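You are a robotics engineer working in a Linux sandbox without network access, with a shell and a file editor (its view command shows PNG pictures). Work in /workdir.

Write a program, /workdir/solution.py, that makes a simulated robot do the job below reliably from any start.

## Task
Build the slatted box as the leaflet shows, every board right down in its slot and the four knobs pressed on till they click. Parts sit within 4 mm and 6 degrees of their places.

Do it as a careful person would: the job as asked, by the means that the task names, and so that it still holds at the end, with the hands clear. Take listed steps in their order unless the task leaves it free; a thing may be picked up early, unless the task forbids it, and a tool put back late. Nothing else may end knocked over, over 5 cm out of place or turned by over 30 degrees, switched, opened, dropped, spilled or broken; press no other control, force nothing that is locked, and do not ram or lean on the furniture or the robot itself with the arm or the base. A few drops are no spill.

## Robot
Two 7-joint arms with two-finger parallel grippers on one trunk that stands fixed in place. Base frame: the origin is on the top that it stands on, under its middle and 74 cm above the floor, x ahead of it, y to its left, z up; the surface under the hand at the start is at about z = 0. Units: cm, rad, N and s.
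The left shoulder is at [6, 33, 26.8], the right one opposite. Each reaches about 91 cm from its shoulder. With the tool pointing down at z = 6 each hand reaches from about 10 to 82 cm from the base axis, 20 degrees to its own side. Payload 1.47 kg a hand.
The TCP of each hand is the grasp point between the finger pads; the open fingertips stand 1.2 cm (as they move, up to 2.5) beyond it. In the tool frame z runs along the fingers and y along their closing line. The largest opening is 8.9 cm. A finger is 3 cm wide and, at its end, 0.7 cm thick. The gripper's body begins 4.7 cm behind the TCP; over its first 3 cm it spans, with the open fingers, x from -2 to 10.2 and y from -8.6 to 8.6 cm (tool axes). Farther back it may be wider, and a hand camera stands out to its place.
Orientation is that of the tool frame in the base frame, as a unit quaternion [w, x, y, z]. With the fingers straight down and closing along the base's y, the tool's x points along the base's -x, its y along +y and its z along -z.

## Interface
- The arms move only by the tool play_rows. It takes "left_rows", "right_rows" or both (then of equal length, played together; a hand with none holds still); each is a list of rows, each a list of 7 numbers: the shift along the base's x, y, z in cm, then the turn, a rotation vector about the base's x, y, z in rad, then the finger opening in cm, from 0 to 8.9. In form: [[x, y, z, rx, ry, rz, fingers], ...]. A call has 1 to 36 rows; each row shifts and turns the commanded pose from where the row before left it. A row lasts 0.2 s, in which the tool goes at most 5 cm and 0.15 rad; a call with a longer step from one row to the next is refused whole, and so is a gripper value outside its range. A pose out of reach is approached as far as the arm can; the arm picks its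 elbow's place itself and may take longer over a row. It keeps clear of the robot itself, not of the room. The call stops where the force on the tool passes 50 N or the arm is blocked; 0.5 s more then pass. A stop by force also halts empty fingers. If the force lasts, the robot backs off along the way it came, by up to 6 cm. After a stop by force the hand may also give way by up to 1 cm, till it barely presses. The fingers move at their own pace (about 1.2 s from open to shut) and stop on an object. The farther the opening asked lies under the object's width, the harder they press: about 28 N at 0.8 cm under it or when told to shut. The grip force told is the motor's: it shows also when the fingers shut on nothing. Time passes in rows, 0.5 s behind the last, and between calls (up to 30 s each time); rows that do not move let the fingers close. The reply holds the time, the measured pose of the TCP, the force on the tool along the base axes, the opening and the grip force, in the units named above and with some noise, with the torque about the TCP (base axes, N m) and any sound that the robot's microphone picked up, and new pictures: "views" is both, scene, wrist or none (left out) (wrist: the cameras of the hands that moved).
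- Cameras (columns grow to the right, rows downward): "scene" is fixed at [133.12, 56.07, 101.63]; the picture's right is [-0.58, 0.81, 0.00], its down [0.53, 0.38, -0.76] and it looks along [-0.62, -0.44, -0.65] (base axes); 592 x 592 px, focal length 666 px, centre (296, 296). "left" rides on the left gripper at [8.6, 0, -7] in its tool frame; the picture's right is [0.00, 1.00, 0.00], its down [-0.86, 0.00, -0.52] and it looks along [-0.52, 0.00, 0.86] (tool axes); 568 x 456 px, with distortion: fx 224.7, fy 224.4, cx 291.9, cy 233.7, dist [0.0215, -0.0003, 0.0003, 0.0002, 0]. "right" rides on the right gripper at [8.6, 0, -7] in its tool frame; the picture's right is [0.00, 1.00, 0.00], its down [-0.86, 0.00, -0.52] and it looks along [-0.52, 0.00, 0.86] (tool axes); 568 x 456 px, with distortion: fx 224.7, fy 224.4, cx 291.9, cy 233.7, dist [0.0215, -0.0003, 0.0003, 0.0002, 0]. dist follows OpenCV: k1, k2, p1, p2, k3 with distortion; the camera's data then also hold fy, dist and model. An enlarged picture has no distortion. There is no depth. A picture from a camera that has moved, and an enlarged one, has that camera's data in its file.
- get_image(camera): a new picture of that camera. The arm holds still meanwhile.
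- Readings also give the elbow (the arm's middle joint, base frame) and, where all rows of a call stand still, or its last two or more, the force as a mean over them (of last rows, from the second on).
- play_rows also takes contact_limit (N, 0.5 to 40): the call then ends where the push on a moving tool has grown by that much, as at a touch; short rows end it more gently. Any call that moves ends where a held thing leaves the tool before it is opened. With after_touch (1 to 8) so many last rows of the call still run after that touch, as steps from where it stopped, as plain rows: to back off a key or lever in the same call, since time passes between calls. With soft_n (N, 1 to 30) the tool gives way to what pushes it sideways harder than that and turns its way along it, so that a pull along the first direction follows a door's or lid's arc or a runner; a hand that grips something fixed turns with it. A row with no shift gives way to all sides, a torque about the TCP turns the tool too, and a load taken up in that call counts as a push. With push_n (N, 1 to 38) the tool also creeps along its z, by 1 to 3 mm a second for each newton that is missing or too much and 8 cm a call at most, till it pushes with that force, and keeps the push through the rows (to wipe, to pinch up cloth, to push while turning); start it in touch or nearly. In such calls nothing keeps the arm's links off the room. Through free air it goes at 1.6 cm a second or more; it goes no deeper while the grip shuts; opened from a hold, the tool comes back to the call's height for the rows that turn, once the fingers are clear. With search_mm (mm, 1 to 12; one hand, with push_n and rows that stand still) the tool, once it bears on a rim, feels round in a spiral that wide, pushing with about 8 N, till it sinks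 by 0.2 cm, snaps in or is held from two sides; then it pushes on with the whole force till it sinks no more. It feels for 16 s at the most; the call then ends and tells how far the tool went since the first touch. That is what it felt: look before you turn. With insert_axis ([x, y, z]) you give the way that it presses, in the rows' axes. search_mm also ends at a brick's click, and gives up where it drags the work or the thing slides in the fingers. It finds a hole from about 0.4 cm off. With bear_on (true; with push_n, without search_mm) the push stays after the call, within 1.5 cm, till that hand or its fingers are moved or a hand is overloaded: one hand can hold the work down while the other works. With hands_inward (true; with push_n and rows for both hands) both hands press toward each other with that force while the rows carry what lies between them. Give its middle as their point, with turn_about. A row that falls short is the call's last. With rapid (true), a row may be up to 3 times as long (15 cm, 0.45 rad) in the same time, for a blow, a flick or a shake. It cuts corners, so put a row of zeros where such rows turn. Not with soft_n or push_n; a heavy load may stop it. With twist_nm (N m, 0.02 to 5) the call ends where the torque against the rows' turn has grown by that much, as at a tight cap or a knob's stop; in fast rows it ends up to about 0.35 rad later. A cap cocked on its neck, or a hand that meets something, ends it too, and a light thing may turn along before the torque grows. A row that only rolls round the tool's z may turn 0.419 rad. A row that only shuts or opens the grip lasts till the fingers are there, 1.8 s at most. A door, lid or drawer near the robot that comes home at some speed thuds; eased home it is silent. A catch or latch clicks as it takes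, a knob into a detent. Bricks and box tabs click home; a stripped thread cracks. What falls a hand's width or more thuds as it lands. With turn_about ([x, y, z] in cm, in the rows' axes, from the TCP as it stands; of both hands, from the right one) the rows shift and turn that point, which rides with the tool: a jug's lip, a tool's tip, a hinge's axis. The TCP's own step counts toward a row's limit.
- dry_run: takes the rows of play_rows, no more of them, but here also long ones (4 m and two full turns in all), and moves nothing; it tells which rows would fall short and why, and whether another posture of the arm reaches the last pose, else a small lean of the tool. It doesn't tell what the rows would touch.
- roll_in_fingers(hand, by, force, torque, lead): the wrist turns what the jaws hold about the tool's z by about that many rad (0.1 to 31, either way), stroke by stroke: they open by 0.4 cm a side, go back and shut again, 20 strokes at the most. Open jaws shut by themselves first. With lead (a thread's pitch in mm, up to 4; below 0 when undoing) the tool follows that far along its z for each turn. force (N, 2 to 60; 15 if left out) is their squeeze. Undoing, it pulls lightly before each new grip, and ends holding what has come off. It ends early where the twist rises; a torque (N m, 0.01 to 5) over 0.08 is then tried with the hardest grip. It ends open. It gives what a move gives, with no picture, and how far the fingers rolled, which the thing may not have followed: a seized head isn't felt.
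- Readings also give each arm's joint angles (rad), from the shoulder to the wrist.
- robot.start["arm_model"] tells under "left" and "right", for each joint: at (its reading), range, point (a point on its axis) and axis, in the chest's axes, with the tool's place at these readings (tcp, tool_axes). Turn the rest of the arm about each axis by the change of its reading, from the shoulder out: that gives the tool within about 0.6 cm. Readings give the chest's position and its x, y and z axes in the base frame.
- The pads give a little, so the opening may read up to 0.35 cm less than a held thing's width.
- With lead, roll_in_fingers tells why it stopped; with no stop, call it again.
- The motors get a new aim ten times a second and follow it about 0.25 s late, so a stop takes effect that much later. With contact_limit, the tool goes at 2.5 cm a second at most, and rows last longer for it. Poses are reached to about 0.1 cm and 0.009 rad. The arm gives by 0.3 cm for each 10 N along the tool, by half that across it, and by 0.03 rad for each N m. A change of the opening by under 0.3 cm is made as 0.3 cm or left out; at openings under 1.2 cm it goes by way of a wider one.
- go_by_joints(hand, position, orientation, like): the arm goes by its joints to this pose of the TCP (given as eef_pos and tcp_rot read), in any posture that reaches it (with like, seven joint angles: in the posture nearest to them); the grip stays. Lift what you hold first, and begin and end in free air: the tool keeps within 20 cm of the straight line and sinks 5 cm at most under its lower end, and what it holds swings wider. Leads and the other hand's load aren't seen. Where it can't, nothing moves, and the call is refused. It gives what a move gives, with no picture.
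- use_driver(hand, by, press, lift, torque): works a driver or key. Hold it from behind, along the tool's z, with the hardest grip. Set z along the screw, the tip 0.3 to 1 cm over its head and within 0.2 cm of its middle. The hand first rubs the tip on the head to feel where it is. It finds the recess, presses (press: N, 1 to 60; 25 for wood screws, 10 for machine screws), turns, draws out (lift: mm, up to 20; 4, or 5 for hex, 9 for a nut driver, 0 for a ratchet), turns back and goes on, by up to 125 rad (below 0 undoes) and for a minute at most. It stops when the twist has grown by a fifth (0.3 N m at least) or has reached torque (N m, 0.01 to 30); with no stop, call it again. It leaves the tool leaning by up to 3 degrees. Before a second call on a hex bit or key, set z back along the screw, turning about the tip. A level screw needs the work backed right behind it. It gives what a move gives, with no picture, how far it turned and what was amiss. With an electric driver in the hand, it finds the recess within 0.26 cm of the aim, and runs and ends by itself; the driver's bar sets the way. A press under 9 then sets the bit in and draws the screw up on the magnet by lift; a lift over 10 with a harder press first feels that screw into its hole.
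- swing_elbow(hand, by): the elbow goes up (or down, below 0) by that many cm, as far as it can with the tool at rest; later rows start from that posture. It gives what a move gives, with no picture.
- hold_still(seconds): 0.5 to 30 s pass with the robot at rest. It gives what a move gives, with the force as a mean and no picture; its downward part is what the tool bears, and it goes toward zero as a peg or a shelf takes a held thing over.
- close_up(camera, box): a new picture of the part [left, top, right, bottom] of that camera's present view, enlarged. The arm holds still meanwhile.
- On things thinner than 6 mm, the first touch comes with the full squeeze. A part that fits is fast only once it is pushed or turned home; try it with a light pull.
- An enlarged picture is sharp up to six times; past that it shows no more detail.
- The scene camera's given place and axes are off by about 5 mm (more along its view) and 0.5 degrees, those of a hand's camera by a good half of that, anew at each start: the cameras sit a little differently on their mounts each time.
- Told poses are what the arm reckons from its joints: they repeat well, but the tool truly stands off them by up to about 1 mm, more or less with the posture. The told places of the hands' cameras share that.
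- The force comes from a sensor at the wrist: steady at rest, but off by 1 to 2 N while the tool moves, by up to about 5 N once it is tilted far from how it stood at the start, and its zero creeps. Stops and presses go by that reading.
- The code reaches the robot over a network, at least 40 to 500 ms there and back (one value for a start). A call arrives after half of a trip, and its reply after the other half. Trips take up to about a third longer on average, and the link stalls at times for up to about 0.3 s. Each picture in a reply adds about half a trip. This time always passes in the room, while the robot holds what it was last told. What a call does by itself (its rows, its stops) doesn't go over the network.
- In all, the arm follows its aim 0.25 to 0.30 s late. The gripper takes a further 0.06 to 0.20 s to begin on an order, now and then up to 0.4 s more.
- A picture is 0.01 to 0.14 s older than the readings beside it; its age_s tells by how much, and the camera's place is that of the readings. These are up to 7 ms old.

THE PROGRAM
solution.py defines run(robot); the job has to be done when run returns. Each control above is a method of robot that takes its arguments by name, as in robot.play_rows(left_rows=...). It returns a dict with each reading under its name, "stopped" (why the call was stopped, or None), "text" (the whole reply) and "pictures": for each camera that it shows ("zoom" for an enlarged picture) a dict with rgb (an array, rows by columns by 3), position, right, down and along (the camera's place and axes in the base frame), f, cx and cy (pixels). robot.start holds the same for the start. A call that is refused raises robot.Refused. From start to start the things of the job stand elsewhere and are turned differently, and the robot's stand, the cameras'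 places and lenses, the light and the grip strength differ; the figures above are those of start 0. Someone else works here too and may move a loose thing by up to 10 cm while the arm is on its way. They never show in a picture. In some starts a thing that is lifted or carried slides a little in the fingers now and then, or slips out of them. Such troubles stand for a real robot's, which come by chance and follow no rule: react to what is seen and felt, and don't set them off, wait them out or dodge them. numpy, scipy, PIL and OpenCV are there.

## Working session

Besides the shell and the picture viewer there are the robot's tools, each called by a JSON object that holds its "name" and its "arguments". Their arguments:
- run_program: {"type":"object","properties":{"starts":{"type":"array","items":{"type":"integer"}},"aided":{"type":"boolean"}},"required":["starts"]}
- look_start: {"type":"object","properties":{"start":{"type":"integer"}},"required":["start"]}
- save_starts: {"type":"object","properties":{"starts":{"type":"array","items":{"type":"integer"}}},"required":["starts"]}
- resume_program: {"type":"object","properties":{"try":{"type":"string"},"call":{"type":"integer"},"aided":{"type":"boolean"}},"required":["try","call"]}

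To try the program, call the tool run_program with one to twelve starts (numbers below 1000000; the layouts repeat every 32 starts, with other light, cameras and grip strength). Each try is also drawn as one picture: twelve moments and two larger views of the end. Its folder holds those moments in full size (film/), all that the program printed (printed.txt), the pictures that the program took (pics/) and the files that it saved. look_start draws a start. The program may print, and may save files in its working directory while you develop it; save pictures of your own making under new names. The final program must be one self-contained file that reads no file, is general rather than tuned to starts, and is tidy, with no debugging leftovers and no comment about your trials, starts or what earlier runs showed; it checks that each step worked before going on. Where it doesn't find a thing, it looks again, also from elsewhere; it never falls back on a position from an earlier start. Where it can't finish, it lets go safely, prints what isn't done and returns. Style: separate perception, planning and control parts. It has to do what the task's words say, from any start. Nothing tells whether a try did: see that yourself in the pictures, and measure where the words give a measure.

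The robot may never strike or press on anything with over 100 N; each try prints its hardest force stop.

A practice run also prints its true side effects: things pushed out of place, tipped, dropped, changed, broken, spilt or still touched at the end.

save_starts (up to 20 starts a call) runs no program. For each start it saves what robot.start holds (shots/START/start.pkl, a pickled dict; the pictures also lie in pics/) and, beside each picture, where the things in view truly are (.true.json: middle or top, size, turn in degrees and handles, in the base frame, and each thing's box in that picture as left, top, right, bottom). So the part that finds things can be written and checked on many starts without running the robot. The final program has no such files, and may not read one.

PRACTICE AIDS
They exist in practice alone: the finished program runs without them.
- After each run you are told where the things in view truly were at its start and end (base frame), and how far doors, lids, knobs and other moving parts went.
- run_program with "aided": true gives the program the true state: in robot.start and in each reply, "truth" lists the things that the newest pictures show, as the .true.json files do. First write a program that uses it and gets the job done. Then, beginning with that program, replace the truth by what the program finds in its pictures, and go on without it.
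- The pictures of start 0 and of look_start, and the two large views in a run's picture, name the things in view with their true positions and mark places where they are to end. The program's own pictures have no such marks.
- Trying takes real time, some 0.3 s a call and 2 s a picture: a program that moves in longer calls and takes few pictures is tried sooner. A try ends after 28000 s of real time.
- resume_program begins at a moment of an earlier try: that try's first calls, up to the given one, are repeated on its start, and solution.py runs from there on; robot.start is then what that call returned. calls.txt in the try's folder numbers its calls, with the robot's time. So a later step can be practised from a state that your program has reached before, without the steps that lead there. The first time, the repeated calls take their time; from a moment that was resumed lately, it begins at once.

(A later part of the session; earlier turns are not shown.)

View /workdir/runs/008_start5/film.png

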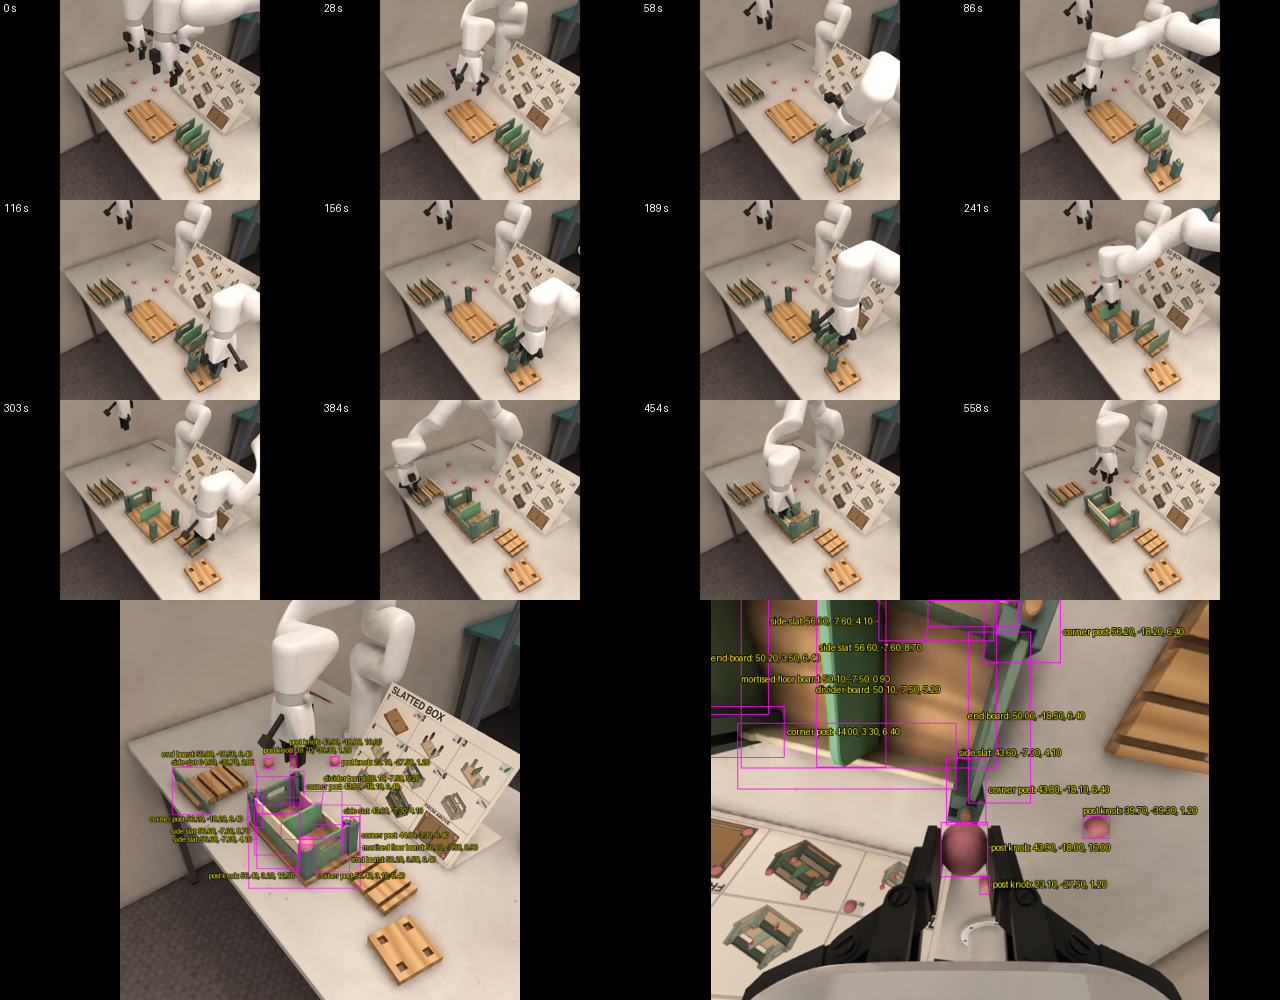

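```bash
cd /workdir; ls runs/008_start5; cut -c1-260 runs/008_start5/log.txt | head -120
```

```text
calls.pkl
calls.txt
film
film.png
log.txt
pics
printed.txt
solution.py
 #1 t=5.8 l 26x[3.34, 23.72, 3.39] g8.9  -> [53.91, 27.03, 36.11] F[-0.1, 0.0, 0.0] T[0.02, -0.02, -0.01] op 8.88/0 el[10.0, 32.0, 56.0] 
 #2 close_up {'camera': 'left', 'box': [0, 0, 568, 456]}
 #3 t=12.1 r 27x[11.86, 2.54, 10.92] g8.9  -> [54.08, -26.94, 36.06] F[-0.2, 0.1, -0.2] T[0.0, -0.03, 0.0] op 8.88/0 el[10.0, -34.0, 56.0] 
 #4 close_up {'camera': 'right', 'box': [0, 0, 568, 456]}
   locate floor [(0.85, [50.0, -7.4], 89), (0.84, [50.0, -7.4], -91), (0.4, [50.0, -9.8], 90), (0.39, [50.1, -5.0], -90)]
   locate post holder [(0.8, [52.5, 28.6], -10), (0.8, [52.5, 28.6], 170), (0.8, [52.5, 28.6], -100), (0.8, [52.5, 28.6], 80)]
   locate board holder [(0.82, [44.5, 15.0], 0), (0.82, [44.5, 15.0], 180), (0.26, [45.4, 14.2], 158), (0.27, [44.6, 14.3], 90)]
   locate slat holder [(0.96, [58.1, -39.3], 93), (0.64, [58.0, -37.1], 93), (0.63, [53.9, -39.5], -87), (0.5, [57.8, -33.3], 93)]
   locate leaflet [(0.68, [27.5, 0.5], -6), (0.67, [26.7, 1.2], -4), (0.0, [21.0, 27.5], -165), (0.0, [18.0, 26.0], -155)]
   locate knob [(1.0, [34.6, -25.9], -2), (0.96, [23.5, -27.5], 0), (1.0, [31.7, -58.9], -2), (1.0, [39.5, -39.2], -2), (0.0, [16.0, -61.5], 0), (0.0, [16.0, -58.5], 0)]
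 #5 t=21.3 l 11x[-17.91, 22.97, -4.11] g8.9  -> [35.95, 49.99, 32.03] F[0.0, -0.2, 0.1] T[0.04, 0.01, 0.0] op 8.88/0 el[-3.0, 32.0, 55.0] 
 #6 t=23.9 r 10x[-2.92, 17.8, -15.06] g8.9  -> [51.19, -9.14, 20.97] F[0.0, 0.1, -0.2] T[-0.01, -0.01, 0.0] op 8.88/0 el[13.0, -26.0, 55.0] 
 #7 close_up {'camera': 'right', 'box': [151, 103, 446, 340]}
 #8 t=27.6 r 14x[0.56, 2.73, 0.03] g8.9  -> [51.69, -6.46, 20.96] F[-0.3, -0.2, 0.4] T[0.02, -0.03, 0.0] op 8.88/0 el[11.0, -29.0, 56.0] 
 #9 close_up {'camera': 'right', 'box': [158, 116, 424, 330]}
 #10 t=31.4 r 14x[-2.6, 0.88, 0.04] g8.9  -> [49.09, -5.53, 21.0] F[-0.3, 0.0, 0.3] T[-0.01, -0.03, 0.0] op 8.88/0 el[14.0, -28.0, 55.0] 
 #11 close_up {'camera': 'right', 'box': [153, 104, 447, 340]}
   fit floor(1) moved [-0.04, -0.11, -0.0] rot [-0.01, 0.07, 0.17] met 348/348=1.00 at [50.08, -7.49, 0.13] 89.3 ERR(own axes) [0.01, 0.03, 0.13] yaw 0.3 tilt 0/0.1
   mount [0.14, 0.18, -0.22] [0.35, 0.05, 0.09] [np.float64(1.0), np.float64(1.0), np.float64(1.0)]
 #12 t=36.6 r 18x[-13.09, -44.47, 11.0] g8.9  -> [35.97, -50.08, 32.01] F[-0.3, 0.5, 0.0] T[-0.06, -0.05, -0.01] op 8.88/0 el[-4.0, -37.0, 55.0] 
 #13 t=41.2 l 20x[12.87, -59.12, -11.03] g8.9  -> [48.92, -9.16, 21.01] F[0.2, -0.1, 0.2] T[0.01, 0.02, -0.02] op 8.88/0 el[21.0, 23.0, 51.0] 
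 #14 close_up {'camera': 'left', 'box': [140, 102, 435, 338]}
 #15 t=44.9 l 14x[2.67, 0.27, -0.01] g8.9  -> [51.59, -8.89, 20.93] F[0.2, -0.1, 0.2] T[0.03, 0.0, 0.0] op 8.88/0 el[16.0, 23.0, 53.0] 
 #16 close_up {'camera': 'left', 'box': [153, 107, 438, 336]}
 #17 t=48.6 l 14x[0.01, 2.79, 0.07] g8.9  -> [51.68, -6.12, 21.12] F[0.1, 0.1, 0.2] T[-0.03, 0.0, 0.0] op 8.88/0 el[16.0, 18.0, 51.0] 
 #18 close_up {'camera': 'left', 'box': [147, 107, 432, 336]}
   fit floor(1) moved [-0.02, 0.01, -0.0] rot [0.02, 0.02, -0.26] met 343/343=1.00 at [50.06, -7.51, 0.13] 89.1 ERR(own axes) [-0.01, 0.04, 0.13] yaw 0.1 tilt 0/0.1
   mount [0.02, 0.44, -0.3] [-0.22, -0.2, -0.06] [np.float64(1.0), np.float64(1.0), np.float64(1.0)]
PLAN left post [55.1, 25.0, 1.0] -> [56.1, -18.3, 0.8] tilt 20 grasp [0.0, 0.0, 9.4] cost 4.3
 #19 t=57.6 l 21x[3.38, 31.18, 3.28] g4.2  -> [55.03, 25.08, 24.28] F[0.6, -0.2, 0.3] T[0.02, 0.07, -0.06] op 4.15/0 el[15.0, 31.0, 55.0] 
 #20 close_up {'camera': 'left', 'box': [251, 208, 394, 323]}
   fit post holder(5) moved [-0.58, 0.11, 0.16] rot [-0.06, -0.02, -0.01] met 77/81=0.94 at [51.99, 28.84, 0.16] -9.9
   fit post(1) moved [0.01, -0.02, 0.0] rot [-0.1, 0.01, -0.02] met 15/16=0.92 at [54.52, 25.24, 1.16] -9.9 ERR(own axes) [-0.07, -0.06, 0.11] yaw 0.1 tilt 0/0.2
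   grooves None yaw None truth [-100.0]
   grooves None yaw None truth [170.0]
   grooves 180 yaw 170 truth [170.0]
   grooves 90 yaw 80 truth [80.0]
PLAN left post [55.6, 31.4, 1.2] -> [56.1, -18.3, 0.8] tilt 20 grasp [0.0, 0.0, 9.4] cost 3.5
 #21 t=64.2 l 15x[0.55, 6.29, 0.12] g4.2  -> [55.62, 31.3, 24.46] F[0.0, -0.2, 0.0] T[0.03, 0.0, 0.0] op 4.15/0 el[7.0, 35.0, 56.0] 
 #22 close_up {'camera': 'left', 'box': [250, 208, 394, 324]}
   fit post holder(5) moved [-0.03, -0.02, 0.13] rot [-0.07, -0.07, 0.06] met 98/100=0.98 at [51.96, 28.83, 0.13] -9.8
   fit post(1) moved [-0.0, -0.02, 0.0] rot [-0.11, 0.03, 0.14] met 25/25=1.00 at [55.56, 31.35, 1.13] 80.3 ERR(own axes) [-0.05, 0.04, 0.08] yaw 0.3 tilt 0/0.2
   grooves None yaw None truth [-100.0]
   grooves 180 yaw 170 truth [170.0]
 #23 t=66.1 l 3x[-0.08, 0.07, -0.06] g4.2  -> [55.53, 31.52, 24.31] F[0.4, 0.0, 0.0] T[-0.01, 0.04, 0.0] op 4.15/0 el[7.0, 35.0, 56.0] 
 #24 t=72.4 l 28x[0.01, -0.15, -13.78] g4.2 {'contact_limit': 6} -> [55.47, 31.17, 10.63] F[0.3, 0.0, -0.1] T[-0.01, 0.01, 0.01] op 4.15/0 el[14.0, 31.0, 55.0] 
 #25 t=73.2 l 1x[0.07, 0.2, -0.1] g4.2  -> [55.6, 31.32, 10.55] F[0.3, 0.1, 0.0] T[-0.01, 0.03, 0.0] op 4.15/0 el[15.0, 31.0, 55.0] 
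 #26 t=74.7 l 1x[0.0, 0.0, 0.0] g0.0  -> [55.61, 31.32, 10.55] F[0.3, 0.1, 0.1] T[0.01, 0.03, 0.01] op 2.59/28 el[15.0, 31.0, 55.0] 
 #27 t=77.8 l 12x[0.0, 0.0, 13.87] g0.0  -> [55.65, 31.37, 24.45] F[0.2, -0.2, -0.6] T[0.02, 0.0, 0.0] op 2.59/28 el[7.0, 35.0, 56.0] 
 #28 t=82.1 l 17x[0.42, -49.67, -0.05] g0.0  -> [56.03, -18.23, 24.36] F[0.4, 0.2, -0.4] T[-0.02, 0.04, 0.0] op 2.59/28 el[20.0, 15.0, 45.0] 
 #29 close_up {'camera': 'left', 'box': [123, 204, 350, 386]}
   fit post(1) in hand moved [-0.11, 0.03, -0.05] rot [0.17, 0.13, 0.03] met 24/25=0.97 at [55.96, -18.24, 14.97] 89.2 ERR(own axes) [-0.05, 0.07, 0.12] yaw 0.2 tilt 0/0.3
   fit floor(1) moved [0.03, -0.03, 0.1] rot [-0.05, -0.03, 0.03] met 82/82=1.00 at [50.09, -7.48, 0.1] 89.1 ERR(own axes) [0.02, 0.01, 0.1] yaw 0.1 tilt 0/0.1
 #30 t=85.6 l 8x[0.21, -0.03, -10.57] g0.0  -> [56.23, -18.23, 13.91] F[0.1, 0.0, -0.5] T[0.0, -0.01, 0.0] op 2.59/28 el[21.0, 14.0, 44.0] 
 #31 close_up {'camera': 'left', 'box': [46, 179, 350, 424]}
   fit post(1) in hand moved [-0.02, 0.0, -0.02] rot [-0.01, 0.11, -0.03] met 28/29=0.97 at [56.15, -18.23, 4.53] 89.1 ERR(own axes) [-0.04, 0.09, 0.18] yaw 0.1 tilt 0/0.4
   fit floor(1) moved [0.02, 0.06, 0.11] rot [-0.12, -0.08, -0.1] met 76/77=0.99 at [50.03, -7.46, 0.11] 89.0 ERR(own axes) [0.04, 0.07, 0.11] yaw -0.0 tilt 0/0.1
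 #32 t=88.4 l 4x[-0.06, -0.02, -1.92] g0.0  -> [56.21, -18.24, 11.87] F[0.1, 0.0, -0.7] T[-0.01, -0.01, 0.01] op 2.59/28 el[21.0, 13.0, 43.0] 
 #33 t=91.7 l 14x[0.0, 0.0, -2.8] g0.0 {'contact_limit': 7} -> [56.24, -18.25, 10.14] F[1.0, -0.6, 0.3] T[-0.03, -0.09, 0.01] op 2.59/28 el[22.0, 13.0, 43.0] stopped in row 13 (left hand): the force on the tool changed by as much as was asked; the commanded po
 #34 t=92.9 l 1x[0.0, 0.0, 0.0] g4.2  -> [56.25, -18.26, 10.14] F[0.0, -0.1, -0.1] T[0.02, 0.0, 0.01] op 4.20/0 el[22.0, 13.0, 43.0] 
 #35 t=96.4 l 10x[0.0, 0.0, 14.29] g4.2  -> [56.17, -18.26, 24.45] F[0.0, 0.0, -0.3] T[0.0, -0.03, 0.01] op 4.20/0 el[21.0, 14.0, 45.0] 
 #36 close_up {'camera': 'left', 'box': [123, 190, 314, 344]}
   fit floor(2) moved [-0.03, -0.03, 0.1] rot [-0.1, -0.0, 0.05] met 113/113=0.99 at [50.06, -7.49, 0.1] 89.0 ERR(own axes) [0.01, 0.04, 0.1] yaw 0.0 tilt 0/0.1
PLAN left post [48.4, 26.3, 1.1] -> [43.7, -18.1, 0.7] tilt 10 grasp [0.0, 0.0, 9.4] cost 1.1
 #37 t=101.8 l 15x[-7.8, 44.58, -0.05] g4.2  -> [48.3, 26.23, 24.47] F[-0.1, 0.2, 0.0] T[-0.03, -0.02, -0.01] op 4.20/0 el[4.0, 37.0, 56.0] 
 #38 close_up {'camera': 'left', 'box': [188, 131, 334, 248]}
   fit post holder(4) moved [0.06, -0.03, 0.17] rot [-0.07, -0.1, -0.01] met 102/104=0.98 at [52.01, 28.79, 0.17] -9.9
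   fit post(1) moved [-0.01, -0.01, 0.0] rot [-0.01, -0.01, -0.03] met 16/17=0.94 at [48.42, 26.26, 1.17] -9.9 ERR(own axes) [0.02, -0.03, 0.12] yaw -89.9 tilt 0/0.1
   grooves -90 yaw -100 truth [-100.0]
PLAN left post [49.5, 32.4, 1.2] -> [43.7, -18.1, 0.7] tilt 10 grasp [0.0, 0.0, 9.4] cost 1.5
 #39 t=107.5 l 14x[1.17, 6.16, -0.07] g4.2  -> [49.51, 32.31, 24.42] F[-0.1, 0.1, -0.2] T[-0.01, -0.02, -0.01] op 4.20/0 el[7.0, 34.0, 56.0] 
 #40 close_up {'camera': 'left', 'box': [246, 178, 395, 298]}
   fit post holder(4) moved [-0.01, 0.01, 0.14] rot [-0.01, -0.08, 0.06] met 115/115=1.00 at [52.01, 28.8, 0.14] -9.8
   fit post(1) moved [0.0, -0.02, 0.01] rot [-0.08, 0.0, 0.05] met 26/26=1.00 at [49.48, 32.4, 1.15] 170.3 ERR(own axes) [0.03, 0.01, 0.1] yaw 0.3 tilt 0/0.1
 #41 t=109.5 l 3x[-0.05, 0.08, -0.02] g4.2  -> [49.44, 32.48, 24.35] F[-0.1, 0.3, -0.1] T[-0.04, -0.01, -0.01] op 4.20/0 el[7.0, 34.0, 57.0] 
 #42 t=115.8 l 28x[0.02, -0.09, -13.8] g4.2 {'contact_limit': 6} -> [49.46, 32.43, 10.63] F[-0.1, 0.1, 0.0] T[-0.02, -0.01, 0.0] op 4.20/0 el[13.0, 32.0, 56.0] 
 #43 t=117.2 l 1x[0.0, 0.0, 0.0] g0.0  -> [49.45, 32.42, 10.64] F[-0.2, 0.1, 0.3] T[-0.02, -0.02, 0.0] op 2.59/28 el[13.0, 32.0, 56.0] 
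 #44 t=121.0 l 12x[0.0, 0.0, 13.85] g0.0  -> [49.53, 32.48, 24.47] F[-0.1, 0.3, -0.3] T[-0.04, -0.01, -0.01] op 2.59/28 el[7.0, 34.0, 56.0] 
 #45 t=126.8 l 25x[-5.86, -50.56, -0.07] g0.0  -> [43.73, -18.17, 24.46] F[0.3, 0.0, -0.2] T[-0.01, 0.05, -0.02] op 2.59/28 el[18.0, 20.0, 51.0] 
 #46 close_up {'camera': 'left', 'box': [140, 182, 393, 385]}
   fit post(1) in hand moved [-0.06, 0.02, 0.15] rot [0.07, 0.14, -0.02] met 33/33=0.98 at [43.73, -18.2, 14.9] -0.8 ERR(own axes) [0.02, 0.04, 0.15] yaw -0.8 tilt 0/0.4
   fit floor(2) moved [-0.08, -0.07, 0.06] rot [0.09, 0.1, 0.05] met 76/77=1.00 at [50.13, -7.56, 0.06] 89.1 ERR(own axes) [-0.06, -0.03, 0.06] yaw 0.1 tilt 0/0.1
 #47 t=129.6 l 8x[0.07, -0.01, -10.51] g0.0  -> [43.81, -18.16, 13.85] F[0.1, 0.0, 0.1] T[-0.01, 0.0, -0.01] op 2.59/28 el[20.0, 19.0, 49.0] 
 #48 close_up {'camera': 'left', 'box': [113, 195, 367, 399]}
   fit post(1) in hand moved [0.02, 0.03, -0.08] rot [0.07, -0.04, 0.0] met 21/22=0.97 at [43.77, -18.16, 4.38] -0.7 ERR(own axes) [-0.04, -0.04, 0.13] yaw -0.7 tilt 0/0.2
   fit floor(2) moved [0.03, 0.02, 0.13] rot [0.06, 0.03, -0.01] met 71/72=0.99 at [50.11, -7.53, 0.13] 89.1 ERR(own axes) [-0.03, -0.01, 0.13] yaw 0.1 tilt 0/0.1
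 #49 t=131.7 l 4x[-0.01, 0.01, -1.74] g0.0  -> [43.84, -18.19, 12.15] F[0.0, 0.2, -0.2] T[-0.04, -0.02, 0.0] op 2.59/28 el[20.0, 18.0, 48.0] 
 #50 t=132.6 l 1x[-0.04, 0.04, -0.04] g0.0  -> [43.79, -18.09, 12.18] F[0.1, 0.0, -0.3] T[-0.01, 0.0, -0.01] op 2.59/28 el[20.0, 19.0, 49.0] 
 #51 t=133.4 l 1x[0.01, -0.06, -0.07] g0.0  -> [43.8, -18.16, 12.08] F[0.2, 0.5, -0.3] T[-0.09, 0.01, -0.01] op 2.59/28 el[20.0, 19.0, 49.0] 
 #52 t=134.3 l 1x[0.0, 0.01, 0.03] g0.0  -> [43.83, -18.2, 12.08] F[0.3, 0.2, 0.0] T[-0.03, 0.03, -0.01] op 2.59/28 el[20.0, 18.0, 49.0] 
 #53 t=135.1 l 1x[-0.03, 0.05, 0.03] g0.0  -> [43.74, -18.1, 12.17] F[0.1, 0.1, -0.1] T[-0.01, 0.0, -0.01] op 2.59/28 el[20.0, 18.0, 49.0] 
 #54 t=136.0 l 1x[0.06, -0.05, -0.06] g0.0  -> [43.86, -18.14, 12.03] F[0.2, 0.2, -0.2] T[-0.04, 0.03, -0.01] op 2.59/28 el[20.0, 18.0, 48.0] 
 #55 t=139.2 l 14x[0.0, 0.0, -2.8] g0.0 {'contact_limit': 7} -> [43.82, -18.17, 10.25] F[-0.1, 0.4, 0.7] T[-0.01, 0.02, 0.0] op 2.59/28 el[21.0, 18.0, 48.0] stopped in row 13 (left hand): the force on the tool changed by as much as was asked; the commanded pos
 #56 t=140.4 l 1x[0.0, 0.0, 0.0] g4.2  -> [43.82, -18.17, 10.24] F[0.2, 0.2, 0.2] T[-0.03, 0.03, -0.01] op 4.20/0 el[21.0, 18.0, 48.0] 
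 #57 t=143.1 l 10x[0.0, 0.0, 14.26] g4.2  -> [43.75, -18.17, 24.44] F[0.0, 0.1, 0.1] T[-0.02, 0.0, -0.01] op 4.20/0 el[19.0, 20.0, 51.0] 
 #58 close_up {'camera': 'left', 'box': [131, 181, 326, 338]}
   fit floor(3) moved [-0.02, -0.03, 0.1] rot [0.02, 0.08, 0.02] met 135/135=1.00 at [50.14, -7.55, 0.1] 89.1 ERR(own axes) [-0.05, -0.04, 0.1] yaw 0.1 tilt 0/0.1
PLAN left post [48.4, 26.3, 1.1] -> [44.1, 3.2, 0.7] tilt 0 grasp [0.0, 0.0, 9.4] cost 0.1
 #59 t=147.8 l 15x[4.65, 44.45, -0.04] g4.2  -> [48.47, 26.29, 24.43] F[0.3, 0.2, 0.0] T[-0.04, 0.05, 0.0] op 4.20/0 el[7.0, 33.0, 56.0] 
 #60 close_up {'camera': 'left', 'box': [182, 93, 350, 228]}
   fit post holder(3) moved [0.07, -0.03, 0.13] rot [-0.08, -0.14, -0.02] met 90/90=0.99 at [52.07, 28.76, 0.13] -9.8
   fit post(1) moved [-0.01, -0.01, 0.01] rot [-0.04, 0.03, -0.06] met 26/26=1.00 at [48.46, 26.24, 1.14] -99.9 ERR(own axes) [0.04, 0.06, 0.09] yaw 0.1 tilt 0/0.1
 #61 t=149.7 l 3x[-0.03, -0.03, -0.03] g4.2  -> [48.39, 26.16, 24.47] F[0.2, 0.3, 0.0] T[-0.04, 0.03, 0.0] op 4.20/0 el[7.0, 33.0, 57.0] 
 #62 t=156.0 l 28x[0.05, 0.1, -13.93] g4.2 {'contact_limit': 6} -> [48.44, 26.16, 10.38] F[-0.1, 0.3, 0.1] T[-0.04, -0.01, -0.01] op 4.20/0 el[13.0, 32.0, 56.0] 
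 #63 t=156.8 l 1x[0.0, 0.1, 0.16] g4.2  -> [48.38, 26.29, 10.61] F[-0.1, 0.1, 0.1] T[0.0, 0.0, -0.01] op 4.20/0 el[13.0, 32.0, 56.0] 
 #64 t=158.3 l 1x[0.0, 0.0, 0.0] g0.0  -> [48.42, 26.31, 10.6] F[-0.1, 0.2, 0.2] T[-0.01, 0.03, -0.02] op 2.59/28 el[13.0, 32.0, 56.0] 
 #65 t=161.3 l 12x[0.0, 0.0, 13.86] g0.0  -> [48.36, 26.27, 24.49] F[-0.1, 0.3, -0.3] T[-0.04, -0.01, -0.01] op 2.59/28 el[7.0, 33.0, 56.0] 
 #66 t=163.8 l 9x[-4.25, -23.02, -0.09] g0.0  -> [44.11, 3.18, 24.35] F[0.0, 0.3, -0.3] T[-0.05, 0.0, -0.01] op 2.59/27 el[11.0, 29.0, 56.0] 
 #67 close_up {'camera': 'left', 'box': [113, 25, 568, 390]}
   fit post(1) in hand moved [-0.02, 0.01, 0.03] rot [0.12, 0.38, 0.01] met 28/29=0.95 at [44.21, 3.14, 14.92] -91.0 ERR(own axes) [0.04, -0.06, 0.17] yaw -0.0 tilt 0/0.8
   fit floor(3) moved [-0.02, 0.03, 0.21] rot [0.09, 0.12, -0.04] met 135/137=0.98 at [50.11, -7.57, 0.21] 89.1 ERR(own axes) [-0.07, -0.01, 0.21] yaw 0.1 tilt 0/0.1
 #68 t=166.8 l 8x[0.01, 0.07, -10.43] g0.0  -> [44.17, 3.36, 13.93] F[0.0, 0.0, -0.1] T[-0.01, 0.0, -0.01] op 2.59/28 el[14.0, 28.0, 55.0] 
 #69 close_up {'camera': 'left', 'box': [83, 0, 568, 389]}
   fit post(1) in hand moved [-0.02, 0.01, -0.03] rot [0.06, 0.1, 0.01] met 29/29=0.98 at [44.12, 3.34, 4.53] -90.6 ERR(own axes) [0.06, -0.07, 0.18] yaw -0.6 tilt 1/0.1
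   fit floor(3) moved [0.02, 0.03, 0.21] rot [0.11, 0.05, 0.08] met 73/74=0.99 at [50.08, -7.56, 0.21] 89.1 ERR(own axes) [-0.06, 0.02, 0.21] yaw 0.1 tilt 0/0.1
 #70 t=168.8 l 4x[-0.07, -0.11, -1.82] g0.0  -> [44.12, 3.24, 12.1] F[0.0, 0.2, -0.3] T[-0.01, 0.01, 0.0] op 2.59/28 el[15.0, 27.0, 55.0] 
 #71 t=170.9 l 14x[0.0, 0.0, -2.8] g0.0 {'contact_limit': 7} -> [44.11, 3.25, 11.18] F[-0.3, 0.6, 0.1] T[-0.04, 0.07, 0.0] op 2.59/28 el[15.0, 26.0, 54.0] stopped in row 8 (left hand): the force on the tool changed by as much as was asked; the commanded pose n
 #72 t=173.4 l 9x[0.0, 0.0, 13.22] g0.0  -> [44.11, 3.19, 24.44] F[-0.1, 0.3, -0.5] T[-0.05, -0.02, -0.01] op 2.59/28 el[11.0, 29.0, 56.0] 
 #73 close_up {'camera': 'left', 'box': [104, 18, 568, 390]}
   fit post(1) in hand moved [-0.01, 0.01, 0.03] rot [0.04, -0.11, 0.01] met 28/29=0.97 at [43.99, 3.2, 15.01] -91.1 ERR(own axes) [0.02, -0.06, 0.16] yaw -0.1 tilt 1/0.5
```

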